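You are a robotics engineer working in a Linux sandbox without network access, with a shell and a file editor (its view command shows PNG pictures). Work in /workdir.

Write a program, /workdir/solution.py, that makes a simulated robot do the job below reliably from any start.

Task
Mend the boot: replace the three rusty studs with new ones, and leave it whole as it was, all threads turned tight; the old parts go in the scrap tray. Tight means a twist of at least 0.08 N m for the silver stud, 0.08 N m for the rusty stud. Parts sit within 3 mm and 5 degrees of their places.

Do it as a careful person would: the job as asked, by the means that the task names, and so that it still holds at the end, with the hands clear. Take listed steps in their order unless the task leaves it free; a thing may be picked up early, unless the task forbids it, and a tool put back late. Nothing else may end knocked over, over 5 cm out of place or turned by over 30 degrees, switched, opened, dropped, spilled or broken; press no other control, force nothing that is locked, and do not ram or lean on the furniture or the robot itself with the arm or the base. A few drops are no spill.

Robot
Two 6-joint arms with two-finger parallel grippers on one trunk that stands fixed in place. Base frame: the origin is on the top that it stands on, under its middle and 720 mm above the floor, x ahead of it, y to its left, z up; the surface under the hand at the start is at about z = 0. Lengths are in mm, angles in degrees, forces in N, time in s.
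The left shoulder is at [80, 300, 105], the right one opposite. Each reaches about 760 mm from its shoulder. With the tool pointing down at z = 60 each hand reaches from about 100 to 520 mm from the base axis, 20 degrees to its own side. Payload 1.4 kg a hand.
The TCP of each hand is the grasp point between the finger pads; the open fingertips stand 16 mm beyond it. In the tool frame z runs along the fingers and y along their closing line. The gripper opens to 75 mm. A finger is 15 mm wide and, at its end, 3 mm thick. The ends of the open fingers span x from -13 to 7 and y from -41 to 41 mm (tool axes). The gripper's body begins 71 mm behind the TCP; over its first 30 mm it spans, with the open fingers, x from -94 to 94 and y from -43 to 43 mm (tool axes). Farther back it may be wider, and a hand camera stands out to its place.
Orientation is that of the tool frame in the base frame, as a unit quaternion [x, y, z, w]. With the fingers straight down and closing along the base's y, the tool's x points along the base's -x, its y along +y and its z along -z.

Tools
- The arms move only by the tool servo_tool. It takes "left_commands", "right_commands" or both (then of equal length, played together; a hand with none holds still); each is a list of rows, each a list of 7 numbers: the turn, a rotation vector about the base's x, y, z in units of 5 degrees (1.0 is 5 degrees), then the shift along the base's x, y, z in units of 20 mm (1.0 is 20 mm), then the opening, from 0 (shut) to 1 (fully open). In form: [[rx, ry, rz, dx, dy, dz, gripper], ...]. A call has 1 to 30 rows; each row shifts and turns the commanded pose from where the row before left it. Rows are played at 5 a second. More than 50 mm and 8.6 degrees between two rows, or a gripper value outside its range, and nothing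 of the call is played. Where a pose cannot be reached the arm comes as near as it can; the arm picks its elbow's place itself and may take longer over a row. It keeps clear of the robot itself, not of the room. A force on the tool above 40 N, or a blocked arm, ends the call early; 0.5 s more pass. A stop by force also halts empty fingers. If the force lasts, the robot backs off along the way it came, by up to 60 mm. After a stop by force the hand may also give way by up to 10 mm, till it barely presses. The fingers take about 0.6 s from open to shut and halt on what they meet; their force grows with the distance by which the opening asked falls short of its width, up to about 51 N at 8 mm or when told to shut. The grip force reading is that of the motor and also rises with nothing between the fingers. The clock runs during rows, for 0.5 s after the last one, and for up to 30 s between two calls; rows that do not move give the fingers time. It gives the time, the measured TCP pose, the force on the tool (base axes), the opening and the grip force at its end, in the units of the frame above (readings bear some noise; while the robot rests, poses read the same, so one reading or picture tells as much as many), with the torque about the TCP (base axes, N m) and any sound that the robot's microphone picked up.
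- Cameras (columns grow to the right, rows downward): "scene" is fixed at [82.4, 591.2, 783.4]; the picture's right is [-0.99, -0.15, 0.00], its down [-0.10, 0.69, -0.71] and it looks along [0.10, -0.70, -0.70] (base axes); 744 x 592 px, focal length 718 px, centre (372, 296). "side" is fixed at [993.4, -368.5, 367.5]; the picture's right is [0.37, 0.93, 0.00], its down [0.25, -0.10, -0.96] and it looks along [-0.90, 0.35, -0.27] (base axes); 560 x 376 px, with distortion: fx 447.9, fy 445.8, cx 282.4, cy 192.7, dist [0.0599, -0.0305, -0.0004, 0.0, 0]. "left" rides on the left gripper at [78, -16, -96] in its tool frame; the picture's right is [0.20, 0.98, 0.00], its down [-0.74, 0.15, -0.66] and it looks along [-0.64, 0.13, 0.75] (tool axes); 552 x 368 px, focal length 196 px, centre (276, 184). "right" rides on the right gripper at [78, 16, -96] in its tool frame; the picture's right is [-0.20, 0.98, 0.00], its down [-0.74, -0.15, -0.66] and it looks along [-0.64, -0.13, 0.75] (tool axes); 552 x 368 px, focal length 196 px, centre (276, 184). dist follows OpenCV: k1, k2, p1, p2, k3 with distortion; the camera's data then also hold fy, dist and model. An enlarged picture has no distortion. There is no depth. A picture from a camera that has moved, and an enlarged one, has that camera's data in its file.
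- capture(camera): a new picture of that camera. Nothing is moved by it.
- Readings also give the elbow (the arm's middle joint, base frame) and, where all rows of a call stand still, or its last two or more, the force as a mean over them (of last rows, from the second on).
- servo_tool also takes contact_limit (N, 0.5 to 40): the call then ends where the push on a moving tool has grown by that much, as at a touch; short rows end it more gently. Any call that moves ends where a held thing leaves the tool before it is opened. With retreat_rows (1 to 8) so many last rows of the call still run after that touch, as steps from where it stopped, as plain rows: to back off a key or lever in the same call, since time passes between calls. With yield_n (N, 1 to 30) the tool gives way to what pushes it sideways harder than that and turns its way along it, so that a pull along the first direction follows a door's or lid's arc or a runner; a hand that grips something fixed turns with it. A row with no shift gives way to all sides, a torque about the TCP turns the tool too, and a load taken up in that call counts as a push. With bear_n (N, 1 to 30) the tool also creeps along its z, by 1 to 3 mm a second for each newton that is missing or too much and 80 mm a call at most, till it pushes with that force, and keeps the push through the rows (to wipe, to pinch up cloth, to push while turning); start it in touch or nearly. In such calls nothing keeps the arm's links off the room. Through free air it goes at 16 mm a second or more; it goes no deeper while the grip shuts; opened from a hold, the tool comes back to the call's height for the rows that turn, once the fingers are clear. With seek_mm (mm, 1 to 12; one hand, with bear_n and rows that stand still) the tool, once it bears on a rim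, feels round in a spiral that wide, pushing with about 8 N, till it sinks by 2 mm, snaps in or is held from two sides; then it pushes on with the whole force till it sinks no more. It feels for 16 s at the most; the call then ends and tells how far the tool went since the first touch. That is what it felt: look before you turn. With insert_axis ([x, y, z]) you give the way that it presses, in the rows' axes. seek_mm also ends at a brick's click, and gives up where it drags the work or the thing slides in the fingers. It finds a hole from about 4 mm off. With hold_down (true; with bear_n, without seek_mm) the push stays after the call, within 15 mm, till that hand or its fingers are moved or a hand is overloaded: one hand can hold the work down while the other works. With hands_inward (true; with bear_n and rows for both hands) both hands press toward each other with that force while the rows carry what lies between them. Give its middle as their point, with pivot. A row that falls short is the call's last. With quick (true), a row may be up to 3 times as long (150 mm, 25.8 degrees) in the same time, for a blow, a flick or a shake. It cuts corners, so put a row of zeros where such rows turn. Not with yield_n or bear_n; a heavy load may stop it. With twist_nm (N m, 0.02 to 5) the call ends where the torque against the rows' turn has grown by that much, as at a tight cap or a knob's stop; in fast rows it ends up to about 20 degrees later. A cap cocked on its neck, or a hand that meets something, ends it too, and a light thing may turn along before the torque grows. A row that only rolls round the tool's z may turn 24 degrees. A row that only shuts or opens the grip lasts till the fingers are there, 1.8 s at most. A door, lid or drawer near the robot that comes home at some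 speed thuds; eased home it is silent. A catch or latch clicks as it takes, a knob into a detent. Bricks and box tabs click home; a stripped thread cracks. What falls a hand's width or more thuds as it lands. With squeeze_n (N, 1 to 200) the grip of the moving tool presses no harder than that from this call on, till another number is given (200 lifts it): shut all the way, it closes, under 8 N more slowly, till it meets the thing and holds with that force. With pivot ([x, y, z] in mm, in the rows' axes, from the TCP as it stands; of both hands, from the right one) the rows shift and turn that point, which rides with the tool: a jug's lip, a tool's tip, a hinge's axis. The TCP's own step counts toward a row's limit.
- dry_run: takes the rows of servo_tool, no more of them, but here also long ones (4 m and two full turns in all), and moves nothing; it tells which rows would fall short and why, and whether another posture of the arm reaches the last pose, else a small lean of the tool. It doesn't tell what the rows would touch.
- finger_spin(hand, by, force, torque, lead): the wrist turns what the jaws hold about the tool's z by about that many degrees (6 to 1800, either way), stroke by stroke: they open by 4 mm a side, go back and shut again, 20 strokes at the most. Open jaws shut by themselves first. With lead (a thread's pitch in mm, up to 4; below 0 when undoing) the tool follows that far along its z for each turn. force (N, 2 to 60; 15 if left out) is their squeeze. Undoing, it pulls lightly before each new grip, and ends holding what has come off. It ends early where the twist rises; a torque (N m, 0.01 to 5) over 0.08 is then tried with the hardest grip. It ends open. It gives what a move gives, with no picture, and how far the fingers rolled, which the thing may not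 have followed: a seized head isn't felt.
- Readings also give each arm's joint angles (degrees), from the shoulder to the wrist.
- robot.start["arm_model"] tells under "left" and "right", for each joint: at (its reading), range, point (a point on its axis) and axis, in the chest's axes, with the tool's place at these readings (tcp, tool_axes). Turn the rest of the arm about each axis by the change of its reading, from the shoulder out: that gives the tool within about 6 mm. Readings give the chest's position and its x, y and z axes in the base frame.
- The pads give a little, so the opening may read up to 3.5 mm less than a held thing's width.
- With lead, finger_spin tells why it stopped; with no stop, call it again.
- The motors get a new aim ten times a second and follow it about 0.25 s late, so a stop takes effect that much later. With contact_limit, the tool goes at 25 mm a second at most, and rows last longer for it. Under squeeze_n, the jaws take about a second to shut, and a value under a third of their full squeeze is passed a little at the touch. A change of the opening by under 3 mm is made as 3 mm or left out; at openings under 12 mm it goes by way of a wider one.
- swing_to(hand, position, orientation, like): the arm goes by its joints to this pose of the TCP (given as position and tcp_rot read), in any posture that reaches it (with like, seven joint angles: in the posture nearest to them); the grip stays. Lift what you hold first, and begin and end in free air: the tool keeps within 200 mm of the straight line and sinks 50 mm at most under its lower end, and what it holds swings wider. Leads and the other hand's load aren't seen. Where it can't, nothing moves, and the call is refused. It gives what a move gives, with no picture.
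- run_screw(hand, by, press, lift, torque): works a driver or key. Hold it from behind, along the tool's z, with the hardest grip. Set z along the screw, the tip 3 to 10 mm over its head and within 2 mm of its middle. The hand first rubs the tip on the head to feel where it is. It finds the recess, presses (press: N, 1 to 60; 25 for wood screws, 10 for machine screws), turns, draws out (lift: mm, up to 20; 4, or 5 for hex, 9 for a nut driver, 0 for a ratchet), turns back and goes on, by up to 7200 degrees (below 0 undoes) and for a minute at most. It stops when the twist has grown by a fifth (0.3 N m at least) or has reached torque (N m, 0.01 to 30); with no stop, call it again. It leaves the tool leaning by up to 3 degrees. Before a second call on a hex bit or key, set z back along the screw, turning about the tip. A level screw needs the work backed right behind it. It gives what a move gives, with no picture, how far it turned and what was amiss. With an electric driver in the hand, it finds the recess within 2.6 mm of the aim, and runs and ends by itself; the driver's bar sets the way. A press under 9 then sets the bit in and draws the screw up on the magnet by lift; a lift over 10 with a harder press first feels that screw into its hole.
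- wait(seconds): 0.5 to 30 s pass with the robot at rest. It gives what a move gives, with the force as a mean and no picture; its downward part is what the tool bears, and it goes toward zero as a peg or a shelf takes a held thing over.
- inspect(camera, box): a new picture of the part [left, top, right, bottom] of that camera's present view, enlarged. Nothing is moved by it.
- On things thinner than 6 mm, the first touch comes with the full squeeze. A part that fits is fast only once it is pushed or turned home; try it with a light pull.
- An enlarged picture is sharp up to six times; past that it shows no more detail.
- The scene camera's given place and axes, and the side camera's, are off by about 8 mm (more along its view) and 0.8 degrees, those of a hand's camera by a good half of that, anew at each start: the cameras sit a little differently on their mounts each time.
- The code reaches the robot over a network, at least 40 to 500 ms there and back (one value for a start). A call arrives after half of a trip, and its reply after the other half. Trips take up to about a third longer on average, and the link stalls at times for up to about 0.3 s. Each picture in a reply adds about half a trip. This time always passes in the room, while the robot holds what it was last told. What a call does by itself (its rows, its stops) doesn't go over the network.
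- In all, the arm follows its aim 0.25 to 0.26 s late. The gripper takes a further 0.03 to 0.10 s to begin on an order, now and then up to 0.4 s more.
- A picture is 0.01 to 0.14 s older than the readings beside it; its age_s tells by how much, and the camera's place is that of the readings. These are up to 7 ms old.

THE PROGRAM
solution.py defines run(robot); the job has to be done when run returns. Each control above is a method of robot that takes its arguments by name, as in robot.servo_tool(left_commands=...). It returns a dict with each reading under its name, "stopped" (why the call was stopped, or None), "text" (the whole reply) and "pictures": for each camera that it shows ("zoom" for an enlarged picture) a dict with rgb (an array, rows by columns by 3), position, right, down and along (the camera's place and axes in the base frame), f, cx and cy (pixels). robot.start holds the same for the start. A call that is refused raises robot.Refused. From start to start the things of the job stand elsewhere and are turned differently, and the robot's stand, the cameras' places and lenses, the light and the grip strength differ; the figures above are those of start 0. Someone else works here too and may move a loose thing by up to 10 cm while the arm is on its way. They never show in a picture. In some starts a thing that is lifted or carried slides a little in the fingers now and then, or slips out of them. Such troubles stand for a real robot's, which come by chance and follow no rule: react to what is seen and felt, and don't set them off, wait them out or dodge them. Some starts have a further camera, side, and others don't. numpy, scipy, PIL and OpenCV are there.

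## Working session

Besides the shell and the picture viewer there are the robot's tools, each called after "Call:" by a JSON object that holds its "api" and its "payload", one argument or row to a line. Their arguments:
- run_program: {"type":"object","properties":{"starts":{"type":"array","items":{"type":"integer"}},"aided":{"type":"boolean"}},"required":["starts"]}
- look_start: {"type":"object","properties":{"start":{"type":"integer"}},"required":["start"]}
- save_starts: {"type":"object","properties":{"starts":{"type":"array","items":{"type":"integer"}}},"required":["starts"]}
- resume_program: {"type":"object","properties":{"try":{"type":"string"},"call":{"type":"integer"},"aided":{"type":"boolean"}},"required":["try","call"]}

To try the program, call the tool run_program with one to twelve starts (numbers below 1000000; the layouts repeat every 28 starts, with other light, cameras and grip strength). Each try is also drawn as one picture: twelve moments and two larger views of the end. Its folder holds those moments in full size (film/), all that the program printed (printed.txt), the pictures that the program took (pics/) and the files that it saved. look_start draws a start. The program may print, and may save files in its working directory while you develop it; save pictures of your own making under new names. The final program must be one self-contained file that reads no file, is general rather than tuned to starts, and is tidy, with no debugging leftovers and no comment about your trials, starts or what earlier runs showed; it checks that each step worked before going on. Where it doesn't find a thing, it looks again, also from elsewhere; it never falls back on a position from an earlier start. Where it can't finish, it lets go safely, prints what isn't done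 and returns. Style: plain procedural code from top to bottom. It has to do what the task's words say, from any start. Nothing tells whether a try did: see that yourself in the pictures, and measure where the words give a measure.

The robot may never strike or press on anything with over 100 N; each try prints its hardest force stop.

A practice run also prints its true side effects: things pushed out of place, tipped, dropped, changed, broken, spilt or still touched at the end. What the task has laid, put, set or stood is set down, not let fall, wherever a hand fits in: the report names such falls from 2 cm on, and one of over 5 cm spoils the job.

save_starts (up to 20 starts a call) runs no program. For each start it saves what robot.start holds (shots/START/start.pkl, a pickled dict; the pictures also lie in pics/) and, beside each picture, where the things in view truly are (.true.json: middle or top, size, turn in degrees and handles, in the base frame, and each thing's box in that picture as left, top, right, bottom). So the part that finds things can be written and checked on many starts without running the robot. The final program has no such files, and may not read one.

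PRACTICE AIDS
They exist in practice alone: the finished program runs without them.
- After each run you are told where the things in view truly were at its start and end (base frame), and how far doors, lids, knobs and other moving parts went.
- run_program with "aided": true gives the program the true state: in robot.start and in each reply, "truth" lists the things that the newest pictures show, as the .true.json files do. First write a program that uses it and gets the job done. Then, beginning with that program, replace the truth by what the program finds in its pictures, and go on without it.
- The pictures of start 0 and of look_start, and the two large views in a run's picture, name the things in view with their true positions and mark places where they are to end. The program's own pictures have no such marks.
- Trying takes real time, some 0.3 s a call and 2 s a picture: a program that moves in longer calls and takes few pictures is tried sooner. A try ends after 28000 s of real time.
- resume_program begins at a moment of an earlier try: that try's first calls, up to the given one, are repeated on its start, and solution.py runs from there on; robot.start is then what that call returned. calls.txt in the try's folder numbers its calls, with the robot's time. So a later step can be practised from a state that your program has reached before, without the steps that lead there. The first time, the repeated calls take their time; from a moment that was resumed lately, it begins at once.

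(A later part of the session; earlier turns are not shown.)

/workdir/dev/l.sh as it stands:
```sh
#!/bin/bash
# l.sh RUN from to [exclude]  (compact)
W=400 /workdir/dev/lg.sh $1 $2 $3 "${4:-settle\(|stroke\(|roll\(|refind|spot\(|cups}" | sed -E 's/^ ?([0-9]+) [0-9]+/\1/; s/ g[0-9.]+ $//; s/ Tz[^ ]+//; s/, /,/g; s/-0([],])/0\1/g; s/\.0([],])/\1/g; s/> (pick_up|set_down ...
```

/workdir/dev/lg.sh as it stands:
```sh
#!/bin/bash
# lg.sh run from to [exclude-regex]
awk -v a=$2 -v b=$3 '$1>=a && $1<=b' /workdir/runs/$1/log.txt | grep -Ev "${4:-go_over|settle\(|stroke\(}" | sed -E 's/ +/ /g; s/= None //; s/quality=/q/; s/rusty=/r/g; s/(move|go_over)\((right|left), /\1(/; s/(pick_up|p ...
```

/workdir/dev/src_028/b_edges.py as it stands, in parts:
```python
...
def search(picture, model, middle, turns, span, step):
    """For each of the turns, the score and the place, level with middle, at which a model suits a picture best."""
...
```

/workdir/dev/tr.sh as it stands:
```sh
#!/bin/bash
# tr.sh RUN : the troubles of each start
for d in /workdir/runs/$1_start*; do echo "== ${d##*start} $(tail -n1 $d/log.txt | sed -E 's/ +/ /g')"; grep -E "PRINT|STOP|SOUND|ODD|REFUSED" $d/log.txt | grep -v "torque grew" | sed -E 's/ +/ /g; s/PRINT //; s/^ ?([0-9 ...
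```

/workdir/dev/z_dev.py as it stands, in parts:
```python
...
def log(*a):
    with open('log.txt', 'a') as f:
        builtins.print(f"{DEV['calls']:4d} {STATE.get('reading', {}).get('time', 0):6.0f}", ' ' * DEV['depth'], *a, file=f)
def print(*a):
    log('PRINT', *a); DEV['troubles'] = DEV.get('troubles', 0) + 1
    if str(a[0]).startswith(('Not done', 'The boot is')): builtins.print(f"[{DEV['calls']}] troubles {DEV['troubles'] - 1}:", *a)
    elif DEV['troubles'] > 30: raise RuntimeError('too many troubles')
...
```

Call:
{"api": "run_program", "payload": {
  "starts": [226,228,230,231,232,233,234,236,249,243,239,224]
}}

```text
start 226: the program ran to its end; ended at 1169 s after 746 calls; force stops 0; side effects: none; picture: runs/029_start226/film.png
truly, at the start (base frame, mm): football boot middle [199.0, 50.0, 57.0], turned -98.0 degrees; silver stud middle [302.0, -332.0, 17.0], turned -89.0 degrees; silver stud middle [234.0, 144.0, 120.0], turned -98.0 degrees; silver stud middle [165.0, 30.0, 120.0], turned -98.0 degrees; silver stud middle [244.0, -159.0, 10.0], turned -19.0 degrees; silver stud middle [215.0, -288.0, 9.0], turned -132.0 degrees; silver stud middle [212.0, -35.0, 120.0], turned -98.0 degrees; rusty stud middle [192.0, 150.0, 120.0], turned -98.0 degrees; rusty stud middle [225.0, 21.0, 120.0], turned -98.0 degrees; rusty stud middle [161.0, -27.0, 120.0], turned -98.0 degrees; scrap tray top [387.0, -178.0, 12.0], turned 40.0 degrees; black right sandal middle [416.0, 360.0, 40.0], turned 136.0 degrees; pale blue toothbrush middle [415.0, 191.0, 7.0], turned 95.0 degrees; stud board middle [334.0, -263.0, 9.0], turned -87.0 degrees; scrap tray middle [387.0, -178.0, 19.0], turned 40.0 degrees; cream brush cup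 middle [310.0, -470.0, 48.0], turned -90.0 degrees
truly, at the end (base frame, mm): football boot middle [198.0, 50.0, 57.0], turned -99.0 degrees; silver stud middle [160.0, -27.0, 120.0], turned -158.0 degrees; silver stud middle [234.0, 144.0, 120.0], turned -99.0 degrees; silver stud middle [165.0, 30.0, 120.0], turned -99.0 degrees; silver stud middle [224.0, 21.0, 120.0], turned -74.0 degrees; silver stud middle [192.0, 151.0, 120.0], turned -148.0 degrees; silver stud middle [212.0, -34.0, 120.0], turned -99.0 degrees; rusty stud middle [401.0, -191.0, 21.0], turned 178.0 degrees; rusty stud middle [351.0, -186.0, 24.0], turned 42.0 degrees; rusty stud middle [411.0, -152.0, 21.0], turned 72.0 degrees; scrap tray top [387.0, -178.0, 12.0], turned 40.0 degrees; stud board middle [334.0, -263.0, 9.0], turned -87.0 degrees; cream brush cup middle [310.0, -470.0, 48.0], turned -90.0 degrees; black right sandal middle [416.0, 360.0, 40.0], turned 136.0 degrees; scrap tray middle [387.0, -178.0, 19.0], turned 40.0 degrees; sponge middle [450.0, -510.0, 16.0]
[746] troubles 0: The boot is mended.

start 228: the program ran to its end; ended at 1242 s after 816 calls; force stops 0; side effects: none; picture: runs/029_start228/film.png
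truly, at the start (base frame, mm): football boot middle [188.0, 31.0, 57.0], turned -63.0 degrees; silver stud middle [235.0, -336.0, 17.0], turned 59.0 degrees; silver stud middle [163.0, 128.0, 120.0], turned -63.0 degrees; silver stud middle [172.0, -5.0, 120.0], turned -63.0 degrees; silver stud middle [208.0, -259.0, 9.0], turned 93.0 degrees; silver stud middle [310.0, -398.0, 9.0], turned 15.0 degrees; silver stud middle [248.0, -30.0, 120.0], turned -63.0 degrees; rusty stud middle [125.0, 109.0, 120.0], turned -63.0 degrees; rusty stud middle [226.0, 22.0, 120.0], turned -63.0 degrees; rusty stud middle [201.0, -54.0, 120.0], turned -63.0 degrees; scrap tray top [383.0, -226.0, 12.0], turned 19.0 degrees; black right sandal middle [416.0, 360.0, 40.0], turned 136.0 degrees; scrap tray middle [383.0, -226.0, 19.0], turned 19.0 degrees; stud board middle [335.0, -255.0, 9.0], turned -90.0 degrees; pale blue toothbrush middle [415.0, 191.0, 7.0], turned 95.0 degrees; black sandal sole middle [569.0, -288.0, 15.0], turned -89.0 degrees
truly, at the end (base frame, mm): football boot middle [188.0, 31.0, 57.0], turned -64.0 degrees; silver stud middle [200.0, -54.0, 120.0], turned -138.0 degrees; silver stud middle [163.0, 128.0, 120.0], turned -64.0 degrees; silver stud middle [172.0, -5.0, 120.0], turned -64.0 degrees; silver stud middle [125.0, 109.0, 120.0], turned -56.0 degrees; silver stud middle [225.0, 22.0, 120.0], turned -28.0 degrees; silver stud middle [247.0, -31.0, 120.0], turned -64.0 degrees; rusty stud middle [352.0, -236.0, 22.0], turned 0.0 degrees; rusty stud middle [391.0, -218.0, 21.0], turned 109.0 degrees; rusty stud middle [421.0, -235.0, 24.0], turned 74.0 degrees; scrap tray top [383.0, -226.0, 12.0], turned 19.0 degrees; cream brush cup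 middle [310.0, -470.0, 48.0], turned -90.0 degrees; stud board middle [335.0, -255.0, 9.0], turned -90.0 degrees; scrap tray middle [383.0, -226.0, 19.0], turned 19.0 degrees; black right sandal middle [416.0, 360.0, 40.0], turned 136.0 degrees; sponge middle [450.0, -510.0, 16.0]
truly, parts that move: steel pump dish slides from 0 (shut) to 6 (open) mm: -0 at the start, -0 to -0 on the way, -0 at the end
[816] troubles 1: The boot is mended.

start 230: the program ran to its end; ended at 1418 s after 823 calls; force stops 0; side effects: none; picture: runs/029_start230/film.png
truly, at the start (base frame, mm): football boot middle [225.0, 54.0, 57.0], turned -95.0 degrees; silver stud middle [218.0, -122.0, 9.0], turned 167.0 degrees; silver stud middle [255.0, 150.0, 120.0], turned -95.0 degrees; silver stud middle [193.0, 32.0, 120.0], turned -95.0 degrees; silver stud middle [204.0, -215.0, 9.0], turned -77.0 degrees; silver stud middle [264.0, -378.0, 9.0], turned 28.0 degrees; silver stud middle [243.0, -29.0, 120.0], turned -95.0 degrees; rusty stud middle [212.0, 154.0, 120.0], turned -95.0 degrees; rusty stud middle [252.0, 27.0, 120.0], turned -95.0 degrees; rusty stud middle [191.0, -25.0, 120.0], turned -95.0 degrees; scrap tray top [427.0, -214.0, 12.0], turned -81.0 degrees; black right sandal middle [416.0, 360.0, 40.0], turned 136.0 degrees; scrap tray middle [427.0, -214.0, 19.0], turned -81.0 degrees; stud board middle [388.0, -220.0, 9.0], turned -81.0 degrees; pale blue toothbrush middle [415.0, 191.0, 7.0], turned 95.0 degrees; cream brush cup middle [310.0, -470.0, 48.0], turned -90.0 degrees
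truly, at the end (base frame, mm): football boot middle [225.0, 55.0, 57.0], turned -95.0 degrees; silver stud middle [212.0, 155.0, 120.0], turned -127.0 degrees; silver stud middle [255.0, 151.0, 120.0], turned -95.0 degrees; silver stud middle [193.0, 33.0, 120.0], turned -95.0 degrees; silver stud middle [192.0, -24.0, 120.0], turned 14.0 degrees; silver stud middle [253.0, 28.0, 120.0], turned 170.0 degrees; silver stud middle [244.0, -29.0, 120.0], turned -95.0 degrees; rusty stud middle [420.0, -212.0, 21.0], turned -72.0 degrees; rusty stud middle [432.0, -257.0, 21.0], turned 37.0 degrees; rusty stud middle [430.0, -168.0, 21.0], turned 112.0 degrees; scrap tray top [427.0, -214.0, 12.0], turned -81.0 degrees; cream brush cup middle [310.0, -470.0, 48.0], turned -90.0 degrees; black right sandal middle [416.0, 360.0, 40.0], turned 136.0 degrees; stud board middle [388.0, -220.0, 9.0], turned -81.0 degrees; scrap tray middle [427.0, -214.0, 19.0], turned -81.0 degrees; sponge middle [450.0, -510.0, 16.0]
[823] troubles 1: The boot is mended.

start 231: the program ran to its end; ended at 1643 s after 967 calls; force stops 0; side effects: none; picture: runs/029_start231/film.png
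truly, at the start (base frame, mm): football boot middle [174.0, 46.0, 57.0], turned -62.0 degrees; silver stud middle [377.0, -119.0, 9.0], turned 95.0 degrees; silver stud middle [146.0, 143.0, 120.0], turned -62.0 degrees; silver stud middle [159.0, 10.0, 120.0], turned -62.0 degrees; silver stud middle [203.0, -228.0, 9.0], turned 71.0 degrees; silver stud middle [242.0, -190.0, 17.0], turned 145.0 degrees; silver stud middle [235.0, -13.0, 120.0], turned -62.0 degrees; rusty stud middle [108.0, 123.0, 120.0], turned -62.0 degrees; rusty stud middle [212.0, 39.0, 120.0], turned -62.0 degrees; rusty stud middle [190.0, -38.0, 120.0], turned -62.0 degrees; scrap tray top [388.0, -265.0, 12.0], turned -90.0 degrees; scrap tray middle [388.0, -265.0, 19.0], turned -90.0 degrees; black right sandal middle [416.0, 360.0, 40.0], turned 136.0 degrees; stud board middle [348.0, -265.0, 9.0], turned -90.0 degrees; pale blue toothbrush middle [415.0, 191.0, 7.0], turned 95.0 degrees; cream brush cup middle [310.0, -470.0, 48.0], turned -90.0 degrees
truly, at the end (base frame, mm): football boot middle [174.0, 47.0, 57.0], turned -62.0 degrees; silver stud middle [212.0, 39.0, 120.0], turned -152.0 degrees; silver stud middle [146.0, 143.0, 120.0], turned -61.0 degrees; silver stud middle [159.0, 11.0, 120.0], turned -62.0 degrees; silver stud middle [108.0, 123.0, 120.0], turned -101.0 degrees; silver stud middle [190.0, -37.0, 120.0], turned 164.0 degrees; silver stud middle [236.0, -13.0, 120.0], turned -62.0 degrees; rusty stud middle [369.0, -275.0, 22.0], turned 19.0 degrees; rusty stud middle [389.0, -221.0, 21.0], turned -158.0 degrees; rusty stud middle [393.0, -306.0, 21.0], turned 36.0 degrees; scrap tray top [389.0, -265.0, 12.0], turned -90.0 degrees; stud board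 middle [349.0, -265.0, 9.0], turned -90.0 degrees; cream brush cup middle [310.0, -470.0, 48.0], turned -90.0 degrees; scrap tray middle [389.0, -265.0, 19.0], turned -90.0 degrees; black right sandal middle [416.0, 360.0, 40.0], turned 136.0 degrees; sponge middle [450.0, -510.0, 16.0]
truly, parts that move: steel pump dish slides from 0 (shut) to 6 (open) mm: -0 at the start, -0 to -0 on the way, -0 at the end
[967] troubles 0: The boot is mended.

start 232: the program ran to its end; ended at 1411 s after 936 calls; force stops 0; side effects: none; picture: runs/029_start232/film.png
truly, at the start (base frame, mm): football boot middle [236.0, 24.0, 57.0], turned -44.0 degrees; silver stud middle [214.0, -301.0, 10.0], turned 153.0 degrees; silver stud middle [180.0, 108.0, 120.0], turned -44.0 degrees; silver stud middle [232.0, -14.0, 120.0], turned -44.0 degrees; silver stud middle [211.0, -349.0, 9.0], turned -140.0 degrees; silver stud middle [227.0, -389.0, 9.0], turned 34.0 degrees; silver stud middle [312.0, -14.0, 120.0], turned -44.0 degrees; rusty stud middle [150.0, 78.0, 120.0], turned -44.0 degrees; rusty stud middle [274.0, 29.0, 120.0], turned -44.0 degrees; rusty stud middle [276.0, -51.0, 120.0], turned -44.0 degrees; scrap tray top [375.0, -255.0, 12.0], turned -90.0 degrees; scrap tray middle [375.0, -255.0, 19.0], turned -90.0 degrees; black right sandal middle [416.0, 360.0, 40.0], turned 136.0 degrees; stud board middle [335.0, -255.0, 9.0], turned -90.0 degrees; pale blue toothbrush middle [415.0, 191.0, 7.0], turned 95.0 degrees; cream brush cup middle [310.0, -470.0, 48.0], turned -90.0 degrees
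truly, at the end (base frame, mm): football boot middle [236.0, 24.0, 57.0], turned -45.0 degrees; silver stud middle [274.0, 28.0, 120.0], turned -100.0 degrees; silver stud middle [181.0, 108.0, 120.0], turned -44.0 degrees; silver stud middle [232.0, -15.0, 120.0], turned -44.0 degrees; silver stud middle [276.0, -52.0, 120.0], turned -136.0 degrees; silver stud middle [150.0, 78.0, 120.0], turned -131.0 degrees; silver stud middle [312.0, -15.0, 120.0], turned -44.0 degrees; rusty stud middle [368.0, -255.0, 21.0], turned -42.0 degrees; rusty stud middle [367.0, -292.0, 21.0], turned 139.0 degrees; rusty stud middle [354.0, -219.0, 24.0], turned -171.0 degrees; scrap tray top [375.0, -255.0, 12.0], turned -90.0 degrees; cream brush cup middle [310.0, -470.0, 48.0], turned -90.0 degrees; stud board middle [335.0, -255.0, 9.0], turned -90.0 degrees; scrap tray middle [375.0, -255.0, 19.0], turned -90.0 degrees; black right sandal middle [416.0, 360.0, 40.0], turned 136.0 degrees; sponge middle [450.0, -510.0, 16.0]
[936] troubles 1: The boot is mended.

start 233: the program ran to its end; ended at 1313 s after 792 calls; force stops 0; side effects: none; picture: runs/029_start233/film.png
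truly, at the start (base frame, mm): football boot middle [223.0, 47.0, 57.0], turned -81.0 degrees; silver stud middle [307.0, -102.0, 9.0], turned -96.0 degrees; silver stud middle [229.0, 147.0, 120.0], turned -81.0 degrees; silver stud middle [198.0, 18.0, 120.0], turned -81.0 degrees; silver stud middle [235.0, -109.0, 9.0], turned -121.0 degrees; silver stud middle [280.0, -387.0, 9.0], turned -4.0 degrees; silver stud middle [262.0, -29.0, 120.0], turned -81.0 degrees; rusty stud middle [186.0, 140.0, 120.0], turned -81.0 degrees; rusty stud middle [257.0, 28.0, 120.0], turned -81.0 degrees; rusty stud middle [211.0, -38.0, 120.0], turned -81.0 degrees; scrap tray top [412.0, -237.0, 12.0], turned -97.0 degrees; black right sandal middle [416.0, 360.0, 40.0], turned 136.0 degrees; scrap tray middle [412.0, -237.0, 19.0], turned -97.0 degrees; stud board middle [373.0, -232.0, 9.0], turned -97.0 degrees; pale blue toothbrush middle [415.0, 191.0, 7.0], turned 95.0 degrees; cream brush cup middle [310.0, -470.0, 48.0], turned -90.0 degrees
truly, at the end (base frame, mm): football boot middle [224.0, 47.0, 57.0], turned -80.0 degrees; silver stud middle [211.0, -38.0, 120.0], turned -44.0 degrees; silver stud middle [228.0, 147.0, 120.0], turned -80.0 degrees; silver stud middle [198.0, 18.0, 120.0], turned -80.0 degrees; silver stud middle [257.0, 28.0, 120.0], turned -5.0 degrees; silver stud middle [186.0, 140.0, 120.0], turned -122.0 degrees; silver stud middle [263.0, -29.0, 120.0], turned -80.0 degrees; rusty stud middle [406.0, -234.0, 21.0], turned -41.0 degrees; rusty stud middle [409.0, -271.0, 21.0], turned 173.0 degrees; rusty stud middle [422.0, -202.0, 21.0], turned 76.0 degrees; scrap tray top [412.0, -237.0, 12.0], turned -97.0 degrees; cream brush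 cup middle [310.0, -470.0, 48.0], turned -90.0 degrees; stud board middle [373.0, -232.0, 9.0], turned -97.0 degrees; black right sandal middle [416.0, 360.0, 40.0], turned 136.0 degrees; scrap tray middle [412.0, -237.0, 19.0], turned -97.0 degrees; sponge middle [450.0, -510.0, 16.0]
[792] troubles 0: The boot is mended.

start 234: the program ran to its end; ended at 1345 s after 823 calls; force stops 0; side effects: none; picture: runs/029_start234/film.png
truly, at the start (base frame, mm): football boot middle [194.0, 32.0, 57.0], turned -69.0 degrees; silver stud middle [190.0, -395.0, 9.0], turned -66.0 degrees; silver stud middle [179.0, 132.0, 120.0], turned -69.0 degrees; silver stud middle [175.0, -2.0, 120.0], turned -69.0 degrees; silver stud middle [213.0, -152.0, 17.0], turned -88.0 degrees; silver stud middle [310.0, -107.0, 9.0], turned -2.0 degrees; silver stud middle [247.0, -35.0, 120.0], turned -69.0 degrees; rusty stud middle [139.0, 116.0, 120.0], turned -69.0 degrees; rusty stud middle [231.0, 20.0, 120.0], turned -69.0 degrees; rusty stud middle [199.0, -53.0, 120.0], turned -69.0 degrees; scrap tray top [327.0, -253.0, 12.0], turned -95.0 degrees; black right sandal middle [366.0, 360.0, 40.0], turned 136.0 degrees; scrap tray middle [327.0, -253.0, 19.0], turned -95.0 degrees; pale blue toothbrush middle [365.0, 191.0, 7.0], turned 95.0 degrees; black sandal sole middle [503.0, -286.0, 15.0], turned -91.0 degrees; stud board middle [288.0, -250.0, 9.0], turned -95.0 degrees
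truly, at the end (base frame, mm): football boot middle [193.0, 32.0, 57.0], turned -70.0 degrees; silver stud middle [230.0, 19.0, 120.0], turned -110.0 degrees; silver stud middle [179.0, 132.0, 120.0], turned -70.0 degrees; silver stud middle [174.0, -1.0, 120.0], turned -70.0 degrees; silver stud middle [197.0, -54.0, 120.0], turned -136.0 degrees; silver stud middle [139.0, 117.0, 120.0], turned -52.0 degrees; silver stud middle [246.0, -35.0, 120.0], turned -70.0 degrees; rusty stud middle [316.0, -252.0, 24.0], turned 69.0 degrees; rusty stud middle [320.0, -208.0, 21.0], turned 67.0 degrees; rusty stud middle [334.0, -290.0, 21.0], turned 63.0 degrees; scrap tray top [328.0, -253.0, 12.0], turned -95.0 degrees; scrap tray middle [328.0, -253.0, 19.0], turned -95.0 degrees; stud board middle [288.0, -250.0, 9.0], turned -95.0 degrees; cream brush cup middle [260.0, -470.0, 48.0], turned -90.0 degrees; black right sandal middle [366.0, 360.0, 40.0], turned 136.0 degrees; sponge middle [400.0, -510.0, 16.0]
truly, parts that move: steel pump dish slides from 0 (shut) to 6 (open) mm: -0 at the start, -0 to -0 on the way, -0 at the end
[823] troubles 0: The boot is mended.

start 236: the program ran to its end; ended at 1247 s after 828 calls; force stops 0; side effects: none; picture: runs/029_start236/film.png
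truly, at the start (base frame, mm): football boot middle [306.0, 18.0, 57.0], turned -89.0 degrees; silver stud middle [432.0, -180.0, 10.0], turned 4.0 degrees; silver stud middle [326.0, 116.0, 120.0], turned -89.0 degrees; silver stud middle [276.0, -7.0, 120.0], turned -89.0 degrees; silver stud middle [207.0, -200.0, 9.0], turned -16.0 degrees; silver stud middle [223.0, -329.0, 9.0], turned -136.0 degrees; silver stud middle [333.0, -63.0, 120.0], turned -89.0 degrees; rusty stud middle [283.0, 116.0, 120.0], turned -89.0 degrees; rusty stud middle [336.0, -6.0, 120.0], turned -89.0 degrees; rusty stud middle [281.0, -64.0, 120.0], turned -89.0 degrees; scrap tray top [426.0, -294.0, 12.0], turned -99.0 degrees; scrap tray middle [426.0, -294.0, 19.0], turned -99.0 degrees; stud board middle [386.0, -288.0, 9.0], turned -99.0 degrees; black right sandal middle [416.0, 360.0, 40.0], turned 136.0 degrees; pale blue toothbrush middle [415.0, 191.0, 7.0], turned 95.0 degrees; cream brush cup middle [310.0, -470.0, 48.0], turned -90.0 degrees
truly, at the end (base frame, mm): football boot middle [306.0, 18.0, 57.0], turned -89.0 degrees; silver stud middle [282.0, -64.0, 120.0], turned 179.0 degrees; silver stud middle [325.0, 117.0, 120.0], turned -89.0 degrees; silver stud middle [277.0, -8.0, 120.0], turned -89.0 degrees; silver stud middle [337.0, -6.0, 120.0], turned -142.0 degrees; silver stud middle [282.0, 116.0, 120.0], turned 98.0 degrees; silver stud middle [334.0, -63.0, 120.0], turned -89.0 degrees; rusty stud middle [406.0, -291.0, 22.0], turned -12.0 degrees; rusty stud middle [440.0, -255.0, 24.0], turned 121.0 degrees; rusty stud middle [416.0, -338.0, 24.0], turned 61.0 degrees; scrap tray top [426.0, -294.0, 12.0], turned -99.0 degrees; cream brush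 cup middle [310.0, -470.0, 48.0], turned -90.0 degrees; stud board middle [386.0, -288.0, 9.0], turned -99.0 degrees; scrap tray middle [426.0, -294.0, 19.0], turned -99.0 degrees; black right sandal middle [416.0, 360.0, 40.0], turned 136.0 degrees; sponge middle [450.0, -510.0, 16.0]
[828] troubles 0: The boot is mended.

start 249: the program ran to its end; ended at 1298 s after 777 calls; force stops 0; side effects: none; picture: runs/029_start249/film.png
truly, at the start (base frame, mm): football boot middle [165.0, -56.0, 57.0], turned -94.0 degrees; silver stud middle [281.0, -339.0, 9.0], turned -25.0 degrees; silver stud middle [194.0, 41.0, 120.0], turned -94.0 degrees; silver stud middle [134.0, -78.0, 120.0], turned -94.0 degrees; silver stud middle [207.0, -410.0, 9.0], turned -58.0 degrees; silver stud middle [280.0, -586.0, 9.0], turned -162.0 degrees; silver stud middle [185.0, -139.0, 120.0], turned -94.0 degrees; rusty stud middle [151.0, 44.0, 120.0], turned -94.0 degrees; rusty stud middle [193.0, -83.0, 120.0], turned -94.0 degrees; rusty stud middle [133.0, -135.0, 120.0], turned -94.0 degrees; scrap tray top [375.0, -455.0, 12.0], turned -90.0 degrees; white wipe middle [475.0, -191.0, 30.0], its own corners [[470.0, -113.0, 26.0], [408.0, -255.0, 2.0], [522.0, -279.0, 0.0], [494.0, -119.0, 24.0]], 58% lying open; black right sandal middle [416.0, 160.0, 40.0], turned 136.0 degrees; cotton swab middle [565.0, 296.0, 23.0], turned -99.0 degrees; cotton swab middle [568.0, 289.0, 27.0], turned -74.0 degrees; scrap tray middle [375.0, -455.0, 19.0], turned -90.0 degrees
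truly, at the end (base frame, mm): football boot middle [161.0, -54.0, 57.0], turned -92.0 degrees; silver stud middle [144.0, 45.0, 120.0], turned -139.0 degrees; silver stud middle [187.0, 43.0, 120.0], turned -92.0 degrees; silver stud middle [131.0, -77.0, 120.0], turned -92.0 degrees; silver stud middle [132.0, -135.0, 120.0], turned -68.0 degrees; silver stud middle [190.0, -80.0, 120.0], turned -174.0 degrees; silver stud middle [184.0, -137.0, 120.0], turned -92.0 degrees; rusty stud middle [362.0, -458.0, 24.0], turned 33.0 degrees; rusty stud middle [393.0, -487.0, 21.0], turned 37.0 degrees; rusty stud middle [371.0, -404.0, 21.0], turned 2.0 degrees; scrap tray top [375.0, -455.0, 12.0], turned -90.0 degrees; stud board middle [335.0, -455.0, 9.0], turned -90.0 degrees; scrap tray middle [375.0, -455.0, 19.0], turned -90.0 degrees; white wipe middle [475.0, -191.0, 30.0], its own corners [[470.0, -113.0, 26.0], [408.0, -255.0, 2.0], [522.0, -279.0, 0.0], [494.0, -119.0, 24.0]], 58% lying open; yellow tape roll middle [480.0, -148.0, 15.0], turned -50.0 degrees; black right sandal middle [416.0, 160.0, 40.0], turned 136.0 degrees
[777] troubles 0: The boot is mended.

start 243: the program ran to its end; ended at 1539 s after 984 calls; force stops 0; side effects: none; picture: runs/029_start243/film.png
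truly, at the start (base frame, mm): football boot middle [131.0, 11.0, 57.0], turned -96.0 degrees; silver stud middle [239.0, -259.0, 17.0], turned -174.0 degrees; silver stud middle [162.0, 107.0, 120.0], turned -96.0 degrees; silver stud middle [99.0, -11.0, 120.0], turned -96.0 degrees; silver stud middle [314.0, -169.0, 9.0], turned 53.0 degrees; silver stud middle [269.0, -155.0, 9.0], turned -65.0 degrees; silver stud middle [149.0, -73.0, 120.0], turned -96.0 degrees; rusty stud middle [120.0, 111.0, 120.0], turned -96.0 degrees; rusty stud middle [159.0, -17.0, 120.0], turned -96.0 degrees; rusty stud middle [97.0, -68.0, 120.0], turned -96.0 degrees; scrap tray top [318.0, -326.0, 12.0], turned -91.0 degrees; black right sandal middle [366.0, 310.0, 40.0], turned 136.0 degrees; scrap tray middle [318.0, -326.0, 19.0], turned -91.0 degrees; stud board middle [278.0, -326.0, 9.0], turned -91.0 degrees; black sandal sole middle [529.0, -332.0, 15.0], turned -99.0 degrees; steel pump dish middle [580.0, 292.0, 95.0], slid to -0.0 (shut 0.0, open 6.0)
truly, at the end (base frame, mm): football boot middle [132.0, 8.0, 57.0], turned -95.0 degrees; silver stud middle [160.0, -19.0, 120.0], turned -134.0 degrees; silver stud middle [162.0, 105.0, 120.0], turned -94.0 degrees; silver stud middle [101.0, -14.0, 120.0], turned -95.0 degrees; silver stud middle [119.0, 108.0, 120.0], turned -118.0 degrees; silver stud middle [100.0, -71.0, 120.0], turned -75.0 degrees; silver stud middle [152.0, -75.0, 120.0], turned -94.0 degrees; rusty stud middle [278.0, -328.0, 21.0], turned -123.0 degrees; rusty stud middle [302.0, -383.0, 21.0], turned 176.0 degrees; rusty stud middle [351.0, -324.0, 21.0], turned 72.0 degrees; scrap tray top [318.0, -328.0, 12.0], turned -90.0 degrees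; stud board middle [278.0, -326.0, 9.0], turned -90.0 degrees; scrap tray middle [318.0, -328.0, 19.0], turned -90.0 degrees; black right sandal middle [366.0, 310.0, 40.0], turned 136.0 degrees; cream brush cup middle [260.0, -520.0, 48.0], turned -90.0 degrees; sponge middle [400.0, -560.0, 16.0]
truly, parts that move: steel pump dish slides from 0 (shut) to 6 (open) mm: -0 at the start, -0 to -0 on the way, -0 at the end
[984] troubles 5: The boot is mended.

start 239: the program ran to its end; ended at 1426 s after 921 calls; force stops 0; side effects: none; picture: runs/029_start239/film.png
truly, at the start (base frame, mm): football boot middle [177.0, 43.0, 57.0], turned -76.0 degrees; silver stud middle [206.0, -227.0, 9.0], turned -99.0 degrees; silver stud middle [173.0, 143.0, 120.0], turned -76.0 degrees; silver stud middle [154.0, 11.0, 120.0], turned -76.0 degrees; silver stud middle [244.0, -170.0, 17.0], turned 69.0 degrees; silver stud middle [220.0, -139.0, 9.0], turned 62.0 degrees; silver stud middle [222.0, -30.0, 120.0], turned -76.0 degrees; rusty stud middle [132.0, 133.0, 120.0], turned -76.0 degrees; rusty stud middle [212.0, 26.0, 120.0], turned -76.0 degrees; rusty stud middle [172.0, -43.0, 120.0], turned -76.0 degrees; scrap tray top [367.0, -178.0, 12.0], turned -13.0 degrees; black right sandal middle [416.0, 360.0, 40.0], turned 136.0 degrees; stud board middle [335.0, -255.0, 9.0], turned -90.0 degrees; pale blue toothbrush middle [415.0, 191.0, 7.0], turned 95.0 degrees; scrap tray middle [367.0, -178.0, 19.0], turned -13.0 degrees; black sandal sole middle [567.0, -230.0, 15.0], turned -72.0 degrees
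truly, at the end (base frame, mm): football boot middle [177.0, 43.0, 57.0], turned -75.0 degrees; silver stud middle [213.0, 26.0, 120.0], turned 107.0 degrees; silver stud middle [174.0, 143.0, 120.0], turned -75.0 degrees; silver stud middle [155.0, 11.0, 120.0], turned -75.0 degrees; silver stud middle [173.0, -43.0, 120.0], turned -158.0 degrees; silver stud middle [132.0, 133.0, 120.0], turned 173.0 degrees; silver stud middle [223.0, -30.0, 120.0], turned -75.0 degrees; rusty stud middle [389.0, -210.0, 21.0], turned 134.0 degrees; rusty stud middle [353.0, -172.0, 24.0], turned 102.0 degrees; rusty stud middle [396.0, -169.0, 21.0], turned 41.0 degrees; scrap tray top [367.0, -178.0, 12.0], turned -13.0 degrees; cream brush cup middle [310.0, -470.0, 48.0], turned -90.0 degrees; stud board middle [334.0, -255.0, 9.0], turned -90.0 degrees; black right sandal middle [416.0, 360.0, 40.0], turned 136.0 degrees; scrap tray middle [367.0, -178.0, 19.0], turned -13.0 degrees; sponge middle [450.0, -510.0, 16.0]
[921] troubles 1: The boot is mended.

start 224: the program ran to its end; ended at 1218 s after 723 calls; force stops 0; side effects: none; picture: runs/029_start224/film.png
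truly, at the start (base frame, mm): football boot middle [147.0, 11.0, 57.0], turned -83.0 degrees; silver stud middle [266.0, -432.0, 9.0], turned 24.0 degrees; silver stud middle [157.0, 112.0, 120.0], turned -83.0 degrees; silver stud middle [120.0, -17.0, 120.0], turned -83.0 degrees; silver stud middle [200.0, -413.0, 9.0], turned -180.0 degrees; silver stud middle [264.0, -169.0, 9.0], turned 124.0 degrees; silver stud middle [183.0, -66.0, 120.0], turned -83.0 degrees; rusty stud middle [114.0, 106.0, 120.0], turned -83.0 degrees; rusty stud middle [180.0, -9.0, 120.0], turned -83.0 degrees; rusty stud middle [131.0, -73.0, 120.0], turned -83.0 degrees; scrap tray top [375.0, -305.0, 12.0], turned -90.0 degrees; black right sandal middle [416.0, 310.0, 40.0], turned 136.0 degrees; scrap tray middle [375.0, -305.0, 19.0], turned -90.0 degrees; stud board middle [335.0, -305.0, 9.0], turned -90.0 degrees; pale blue toothbrush middle [415.0, 141.0, 7.0], turned 95.0 degrees; steel pump dish middle [630.0, 292.0, 95.0], slid to -0.0 (shut 0.0, open 6.0)
truly, at the end (base frame, mm): football boot middle [147.0, 11.0, 57.0], turned -83.0 degrees; silver stud middle [132.0, -73.0, 120.0], turned 154.0 degrees; silver stud middle [157.0, 112.0, 120.0], turned -83.0 degrees; silver stud middle [121.0, -17.0, 120.0], turned -83.0 degrees; silver stud middle [180.0, -9.0, 120.0], turned -130.0 degrees; silver stud middle [114.0, 107.0, 120.0], turned 179.0 degrees; silver stud middle [183.0, -66.0, 120.0], turned -83.0 degrees; rusty stud middle [384.0, -305.0, 21.0], turned 175.0 degrees; rusty stud middle [360.0, -346.0, 24.0], turned 119.0 degrees; rusty stud middle [363.0, -267.0, 24.0], turned 59.0 degrees; scrap tray top [375.0, -305.0, 12.0], turned -90.0 degrees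; stud board middle [335.0, -305.0, 9.0], turned -90.0 degrees; scrap tray middle [375.0, -305.0, 19.0], turned -90.0 degrees; cream brush cup middle [310.0, -520.0, 48.0], turned -90.0 degrees; black right sandal middle [416.0, 310.0, 40.0], turned 136.0 degrees; sponge middle [450.0, -560.0, 16.0]
truly, parts that move: steel pump dish slides from 0 (shut) to 6 (open) mm: -0 at the start, -0 to -0 on the way, -0 at the end
[723] troubles 0: The boot is mended.
```

```bash
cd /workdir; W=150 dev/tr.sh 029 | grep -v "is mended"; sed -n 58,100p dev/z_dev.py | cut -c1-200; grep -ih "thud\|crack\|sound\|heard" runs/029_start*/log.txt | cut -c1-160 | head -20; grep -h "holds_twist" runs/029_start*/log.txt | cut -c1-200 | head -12
```

```text
== 224  723 1218 END real 1677 cpu 57
== 226  746 1169 END real 1642 cpu 73
== 228  816 1242 END real 1734 cpu 70
497 put_in: a stud is not where it was seen
== 230  823 1418 END real 1891 cpu 66
672 STOP stopped in row 7 (right hand): the held thing left the tool; the commanded pose is now the measured one
672 SOUND ['heard: thud']
672 put_in: stopped in row 7 (right hand): the held thing left the tool; the commanded pose is now the measured one
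== 231  967 1642 END real 2102 cpu 75
== 232  936 1411 END real 1872 cpu 71
774 put_in: a stud is not where it was seen
== 233  792 1312 END real 1797 cpu 80
== 234  823 1345 END real 1808 cpu 64
== 236  828 1247 END real 1738 cpu 58
== 239  921 1426 END real 1930 cpu 88
749 put_in: the stud sits badly in the fingers
== 243  984 1539 END real 2065 cpu 110
393 put_in: the stud sits badly in the fingers
409 ODD ["right hand out of reach, approached as far as the arm can: row 1 (row 1: the arm would meet the robot's body; short by 6.0 mm and 1.0 degree
410 put_in: the right hand could not go where it was sent
449 put_in: the fingers did not get round a stud
862 put_in: the boot is not where it was seen
863 STOP stopped in row 4 (right hand): the held thing left the tool; the commanded pose is now the measured one
863 put_in: stopped in row 4 (right hand): the held thing left the tool; the commanded pose is now the measured one
== 249  777 1298 END real 1792 cpu 72
    if r.get('stopped'): log('STOP', r['stopped'][:150])
    snd = [s for s in r.get('text', '').split('\n') if 'sound' in s.lower() or 'heard' in s.lower()]
    if snd: log('SOUND', snd)
    odd = [s[:200] for s in r.get('text', '').split('\n') if 'reach' in s or 'blocked' in s or 'leant' in s or 'touch' in s]
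    if odd and name == 'servo_tool': log('ODD', odd)
    return r
_look = look
def look(hand, *a, **k):
    pic = _look(hand, *a, **k); os.makedirs('pk', exist_ok=True)
    d = _plain(pic); d['rgb'] = cv2.imencode('.png', pic['rgb'])[1]; d['hidden'] = cv2.imencode('.png', pic['hidden'])[1]
    pickle.dump(dict(d, hand=hand, state=snapshot(), truth=DEV['truth'].get('now')), open(f"pk/{DEV['calls']:04d}.pkl", 'wb'))
    return pic
def trace(name, enter=False, after=None, save=False):
    if name not in globals(): return
    f = globals()[name]
    @functools.wraps(f)
    def g(*a, **k):
        head = f"{name}({', '.join(brief(x) for x in a)})"
        if save: save_state()
        if enter: log('>', head); DEV['depth'] += 1
        t = time.process_time()
        try: r = f(*a, **k)
        finally:
            if enter: DEV['depth'] -= 1
        t = time.process_time() - t
        if not enter or r is not None: log(('< ' + name) if enter else head, '=', brief(r), after(r, *a) if after else '', f'cpu{t:.0f}' if t > 1.5 and not enter else '')
        return r
    globals()[name] = g
for _n in 'get_bearings take_out gather_scrap put_in clear_hands unscrew screw_in stand_in_hole draw_out put_in_tray pick_up lay_down find_loose'.split(): trace(_n, True, save=True)
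for _n in 'view_tray begin_strokes holds_twist find set_down'.split(): trace(_n, True)
for _n in 'calibrate_camera plan_grip plan_laying plan_standing'.split(): trace(_n)
trace('spot', after=lambda r, t, pic: brief(t['p']))
trace('lying_stud', after=lambda r, *a: true_stud(r['p']))
trace('seated_stud', after=lambda r, h, k, o: true_stud(seat(k, 6)))
trace('measure_held', after=lambda r: brief(STATE['held']) + ' world ' + brief(held_pose()) + true_stud(held_pose()[0]))
trace('comes_out', after=lambda r, k: show('right', '->'))
trace('roll', after=lambda r, plan, *a: show(plan['hand'], '->'))
for _n in 'go_over move shut settle'.split(): trace(_n, after=lambda r, h, *a: show(h, '->'))
trace('stroke', after=lambda r, plan, *a: 'out%.2f ' % plan['out'] + true_stud(seat(plan['k'], 6)))
_reset = reset_aim
def reset_aim(hand):
    before, p = lag(hand), tool(hand)[0]; _reset(hand); log('reset', hand, brief(before), '->', brief(lag(hand)), 'moved', brief(tool(hand)[0] - p), STATE['reading'].get('stopped') or '')
_refind = refind
 672   1153    SOUND ['heard: thud']
 432    745    > holds_twist(plan)
 441    756    < holds_twist = True  
 566    973    > holds_twist(plan)
 577    987    < holds_twist = True  
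 708   1198    > holds_twist(plan)
 716   1208    < holds_twist = True  
 443    716    > holds_twist(plan)
 450    724    < holds_twist = True  
 585    934    > holds_twist(plan)
 596    947    < holds_twist = True  
 728   1149    > holds_twist(plan)
 738   1160    < holds_twist = True  
```

View /workdir/runs/029_start243/film.png

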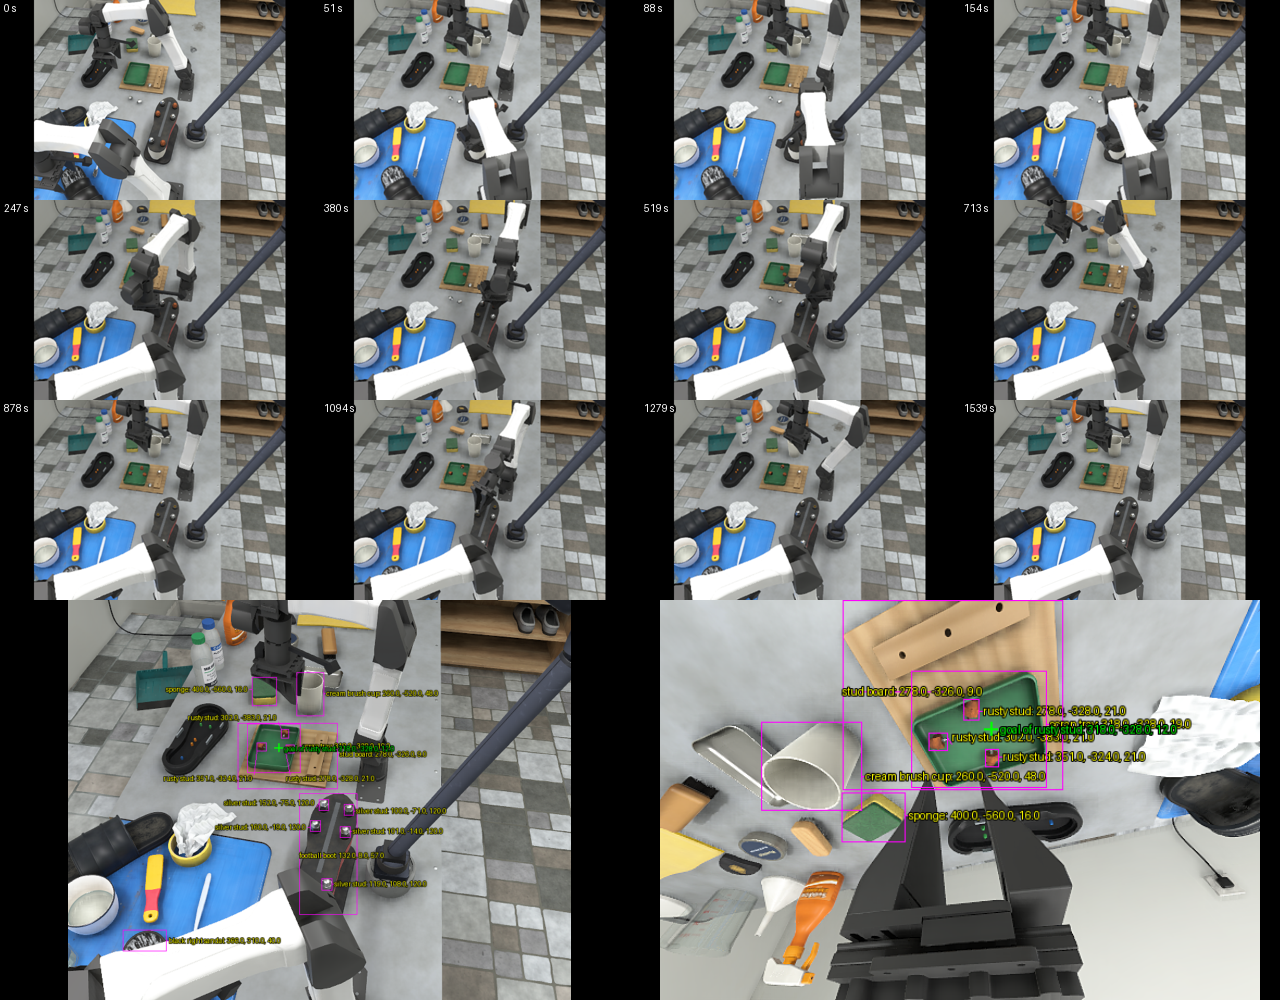

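```bash
cd /workdir; cat > dev/t81.py <<'EOF'
# twist (about z) at the last tightening: before the first step and the greatest
import re,glob,sys
for d in sorted(glob.glob(f'/workdir/runs/{sys.argv[1]}_start*')):
    out=[]; T=None
    for l in open(d+'/log.txt'):
        if '> holds_twist' in l: T=[]; continue
        if T is not None:
            m=re.search(r'(shut|roll)\(.*Tz(-?[\d.]+)',l)
            if m:
                if m[1]=='shut': T=[float(m[2])]
                elif T: T.append(float(m[2]))
            if '< holds_twist' in l:
                out.append('%s %+.2f->%+.2f (%d)'%('T' if 'True' in l else 'f',T[0],max(T[1:],key=lambda t:t),len(T)-1)); T=None
    print(d[-3:],' | '.join(out))
EOF
python dev/t81.py 029; W=200 dev/l.sh 029_start230 664 690 "spot\(|cups" | head -32;  W=200 dev/l.sh 029_start243 846 872 "spot\(|cups"
```

```text
224 T +0.02->+0.26 (3) | T +0.03->+0.24 (5) | T -0.01->+0.23 (2)
226 T +0.07->+0.32 (2) | T +0.02->+0.32 (5) | T +0.01->+0.29 (4)
228 T +0.00->+0.28 (5) | f -0.02->+0.10 (10) | T +0.08->+0.27 (2) | T +0.06->+0.28 (4)
230 T -0.02->+0.30 (6) | T +0.00->+0.26 (5) | T -0.02->+0.28 (6)
231 T +0.00->+0.26 (5) | T +0.08->+0.24 (2) | T -0.05->+0.23 (5)
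232 T +0.01->+0.27 (5) | T -0.08->+0.28 (5) | T -0.05->+0.34 (5)
233 T -0.05->+0.28 (5) | T -0.03->+0.27 (6) | T +0.00->+0.33 (6)
234 T +0.03->+0.28 (5) | T -0.04->+0.26 (5) | T +0.02->+0.31 (4)
236 T +0.06->+0.28 (2) | T +0.03->+0.27 (5) | T +0.02->+0.30 (5)
239 T -0.01->+0.27 (4) | T -0.02->+0.18 (3) | T -0.03->+0.25 (5)
243 T +0.02->+0.24 (3) | T -0.01->+0.23 (4) | T -0.06->+0.24 (5)
249 T -0.03->+0.40 (5) | T +0.05->+0.24 (5) | T +0.01->+0.22 (4)
664 move([199.5,-213.4,41.3],<y13 z[-0.41,-0.09,-0.91]>) -> r [201.2,-213.2,41.1] <y13 z[-0.41,-0.09,-0.91]> F[0.2,-1.1,1.1] w29.2
665 lying_stud = {p=[195.2,-214.7,14.4] R=<y-169 z[-0.98,-0.2,-0.06]> q0.57 high=5.61 rFalse} 
665 plan_grip = ([199.4,-213.9,25.7],<y11 z[-0.41,-0.08,-0.91]>,31) 
667 move([199.4,-213.9,37.9],<y11 z[-0.41,-0.08,-0.91]>) -> r [199.7,-214.7,38.2] <y12 z[-0.41,-0.09,-0.91]> F[1.4,0.9,0.1] w29.2
667 settle(right,[194,-214.9,26.1],<y11 z[-0.41,-0.08,-0.91]>,[0,0,13],1.30,3) -> r [199.7,-214.7,38.2] <y12 z[-0.41,-0.09,-0.91]> F[1.4,0.9,0.1] w29.2
668 move([199.4,-213.9,23.9],<y11 z[-0.41,-0.08,-0.91]>) -> r [197.9,-214,22.6] <y12 z[-0.42,-0.09,-0.91]> F[-1.6,-0.7,0.6] w29.2
669 shut(right,25) = 18.50 -> r [197.7,-214,21.7] <y12 z[-0.42,-0.08,-0.91]> F[0.7,-0.6,1.1] w18.5
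670 move([197.7,-214,45.7],<y11 z[-0.41,-0.08,-0.91]>) -> r [198,-213.6,43.8] <y12 z[-0.41,-0.08,-0.91]> F[0.1,-0.4,-0.5] w18.5
671 measure_held() = pic ([-0.9,0.2,9.1],<y-179 z[0.87,0,0.5]>) world ([195,-214,35.2],<y-168 z[-0.98,-0.2,-0.08]>) 
671 plan_standing(4) 
671 > lay_down()
672 STOP stopped in row 7 (right hand): the held thing left the tool; the commanded pose is now the measured one
672 SOUND ['heard: thud']
672 PRINT put_in: stopped in row 7 (right hand): the held thing left the tool; the commanded pose is now the measured one
673 > put_in(4)
673 > find_loose()
674 go_over([200,-300,181],<y0 z[0,0,-1]>) -> r [199.1,-298.1,182] <y0 z[0.15,0,-0.99]> F[0.7,0.5,0.7] w31.1
676 lying_stud = {p=[203.9,-235.5,9.2] R=<y-202 z[-0.92,0.38,-0.04]> q0.51 high=0.57 rFalse} 
677 go_over([185.7,-243.7,181],<y24 z[0,0,-1]>) -> r [182.1,-245.4,181.2] <y24 z[0.14,0.06,-0.99]> F[-0.5,0.2,1.1] w31.1
678 refind q0.79 d [0.3,-0.7,0.6] [0,0.1,-0.1]
679 lying_stud = {p=[202.5,-234.3,8.5] R=<y-201 z[-0.93,0.36,-0.02]> q0.50 high=-0.12 rFalse} 
679 < find_loose = {p=[202.5,-234.3,8.5] R=<y-201 z[-0.93,0.36,-0.02]> q0.50 high=-0.12 rFalse drift=[0,0,-0.1]} 
679 > pick_up
679 plan_grip = ([201.7,-233.7,19.4],<y-36 z[0,0,-1]>,33) 
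681 go_over([201.7,-233.7,59.4],<y-36 z[0,0,-1]>) -> r [199.5,-234.9,59.5] <y-36 z[-0.01,0,-1]> F[0.8,-0.4,1.6] w34.0
682 lying_stud = {p=[199,-233.9,8.1] R=<y-201 z[-0.93,0.36,-0.02]> q0.57 high=-0.45 rFalse} 
682 plan_grip = ([198.3,-233.3,19.1],<y-36 z[0,0,-1]>,33) 
683 move([198.3,-233.3,39.1],<y-36 z[0,0,-1]>) -> r [197.5,-234.2,40] <y-36 z[0,0,-1]> F[-0.6,-0.4,0.8] w34.0
684 lying_stud = {p=[198.2,-233.6,9.6] R=<y-202 z[-0.93,0.37,-0.04]> q0.58 high=0.96 rFalse} 
684 plan_grip = ([197.5,-233,20.5],<y-37 z[0,0,-1]>,33) 
686 move([197.5,-233,34.5],<y-37 z[0,0,-1]>) -> r [197,-232.7,34] <y-37 z[0,0,-1]> F[1.4,-1.2,1.8] w34.0
686 settle(right,[197.5,-233,21.5],<y-37 z[0,0,-1]>,[0,0,13],1.30,3) -> r [197,-232.7,34] <y-37 z[0,0,-1]> F[1.4,-1.2,1.8] w34.0
846 measure_held() = pic ([-1.5,0,17],<y-40 z[-0.81,0.03,-0.59]>) world ([87.2,-66,153.8],<y-185 z[-0.01,0,1]>) 
847 refind q0.60 d [1.1,1.4,0.7] [0.2,0.4,0.2]
848 move([98.9,-77.7,145.3],<y-239 z[-0.43,0.69,-0.59]>) -> r [98.1,-77.2,144.9] <y-239 z[-0.43,0.68,-0.59]> F[-2,0.1,0.1] w18.1
849 measure_held() = pic ([-1.6,0,17.1],<y-46 z[-0.8,0.04,-0.6]>) world ([90.3,-64.6,136.1],<y-180 z[0,-0.01,1]>) 
850 refind q0.49 d [-0.8,-0.3,-0.4] [-0.2,0.4,0.2]
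851 move([98.3,-77.6,138.5],<y-239 z[-0.43,0.68,-0.6]>) -> r [98.7,-77.5,139] <y-239 z[-0.43,0.68,-0.6]> F[1.9,0.5,0.1] w18.1
852 measure_held() = pic ([-1.4,0,17],<y-46 z[-0.81,0.03,-0.58]>) world ([91,-65.2,130],<y-179 z[0,0.02,1]>) 
853 refind q0.49 d [-1.4,0.7,0.2] [0.2,0.3,0.4]
855 settle(right,[90.1,-65,116.5],<y-239 z[-0.43,0.68,-0.6]>,[7.1,-0.3,23.1],1.00,3) -> r [98,-77.2,136.6] <y-239 z[-0.43,0.68,-0.6]> F[0.7,1.3,1] w18.1
856 move([97.7,-77.1,131],<y-239 z[-0.43,0.68,-0.6]>) -> r [97.5,-78,133.1] <y-239 z[-0.43,0.67,-0.61]> F[1.3,-3.1,5.8] w18.2
857 move([95.7,-73.7,131],<y-239 z[-0.43,0.68,-0.6]>) -> r [96.8,-77.8,133.1] <y-240 z[-0.42,0.67,-0.61]> F[3.6,-7.4,6.6] w18.2
858 move([100.3,-81.4,131],<y-239 z[-0.43,0.68,-0.6]>) -> r [98.5,-78.3,132.7] <y-239 z[-0.43,0.68,-0.59]> F[0,1.1,2] w18.2
859 move([95.2,-72.8,131],<y-239 z[-0.43,0.68,-0.6]>) -> r [96.6,-77.8,133.2] <y-240 z[-0.42,0.68,-0.61]> F[4,-7.2,6] w18.2
860 move([97.5,-78,131.4],<y-239 z[-0.43,0.68,-0.6]>) -> r [98.1,-78.1,132.9] <y-239 z[-0.43,0.68,-0.6]> F[-1.9,-2.3,2.8] w18.2
861 measure_held() = pic ([-2.9,0,17.6],<y-46 z[-0.78,0.02,-0.63]>) world ([89.7,-64.6,124.7],<y-181 z[0.03,-0.03,1]>) 
862 refind q0.47 d [-1.8,-1.8,-0.6] [-0.6,0.1,1.7]
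862 PRINT put_in: the boot is not where it was seen
862 > put_in(4)
862 plan_standing(4) = <y56 z[0.42,0.65,-0.63]> 
862 > stand_in_hole(4)
863 STOP stopped in row 4 (right hand): the held thing left the tool; the commanded pose is now the measured one
863 PRINT put_in: stopped in row 4 (right hand): the held thing left the tool; the commanded pose is now the measured one
864 > put_in(4)
864 > screw_in(4)
864 > begin_strokes(4)
865 go_over([87.6,-84.9,181],<y83 z[0,0,-1]>) -> r [85.9,-82.8,180.8] <y82 z[0,0.03,-1]> F[0.7,-0.6,-0.3] w31.0
866 refind q0.71 d [2.7,-5.2,0.4] [-0.4,0.5,1.2]
868 move([92.3,-70.1,161.4],<y-268 z[-0.01,0.34,-0.94]>) -> r [92,-69.2,163.7] <y-268 z[-0.01,0.35,-0.94]> F[-0.5,0.7,2.4] w31.0
869 refind q0.72 d [1.1,1.7,0.2] [0.4,-0.2,-0.2]
870 seated_stud(right,4,2.75) = {out=5.75 flats=67.73} 
871 move([92.5,-69.6,135.4],<y-268 z[-0.01,0.34,-0.94]>) -> r [93,-71.3,135.6] <y-268 z[-0.01,0.34,-0.94]> F[0.3,0.4,1.4] w31.0
871 < begin_strokes = {hand=right k=4 lean=20 least=12.19 greatest=172.19 merit=61.60 yaw=92.19 out=5.75 flats=67.73} 
```

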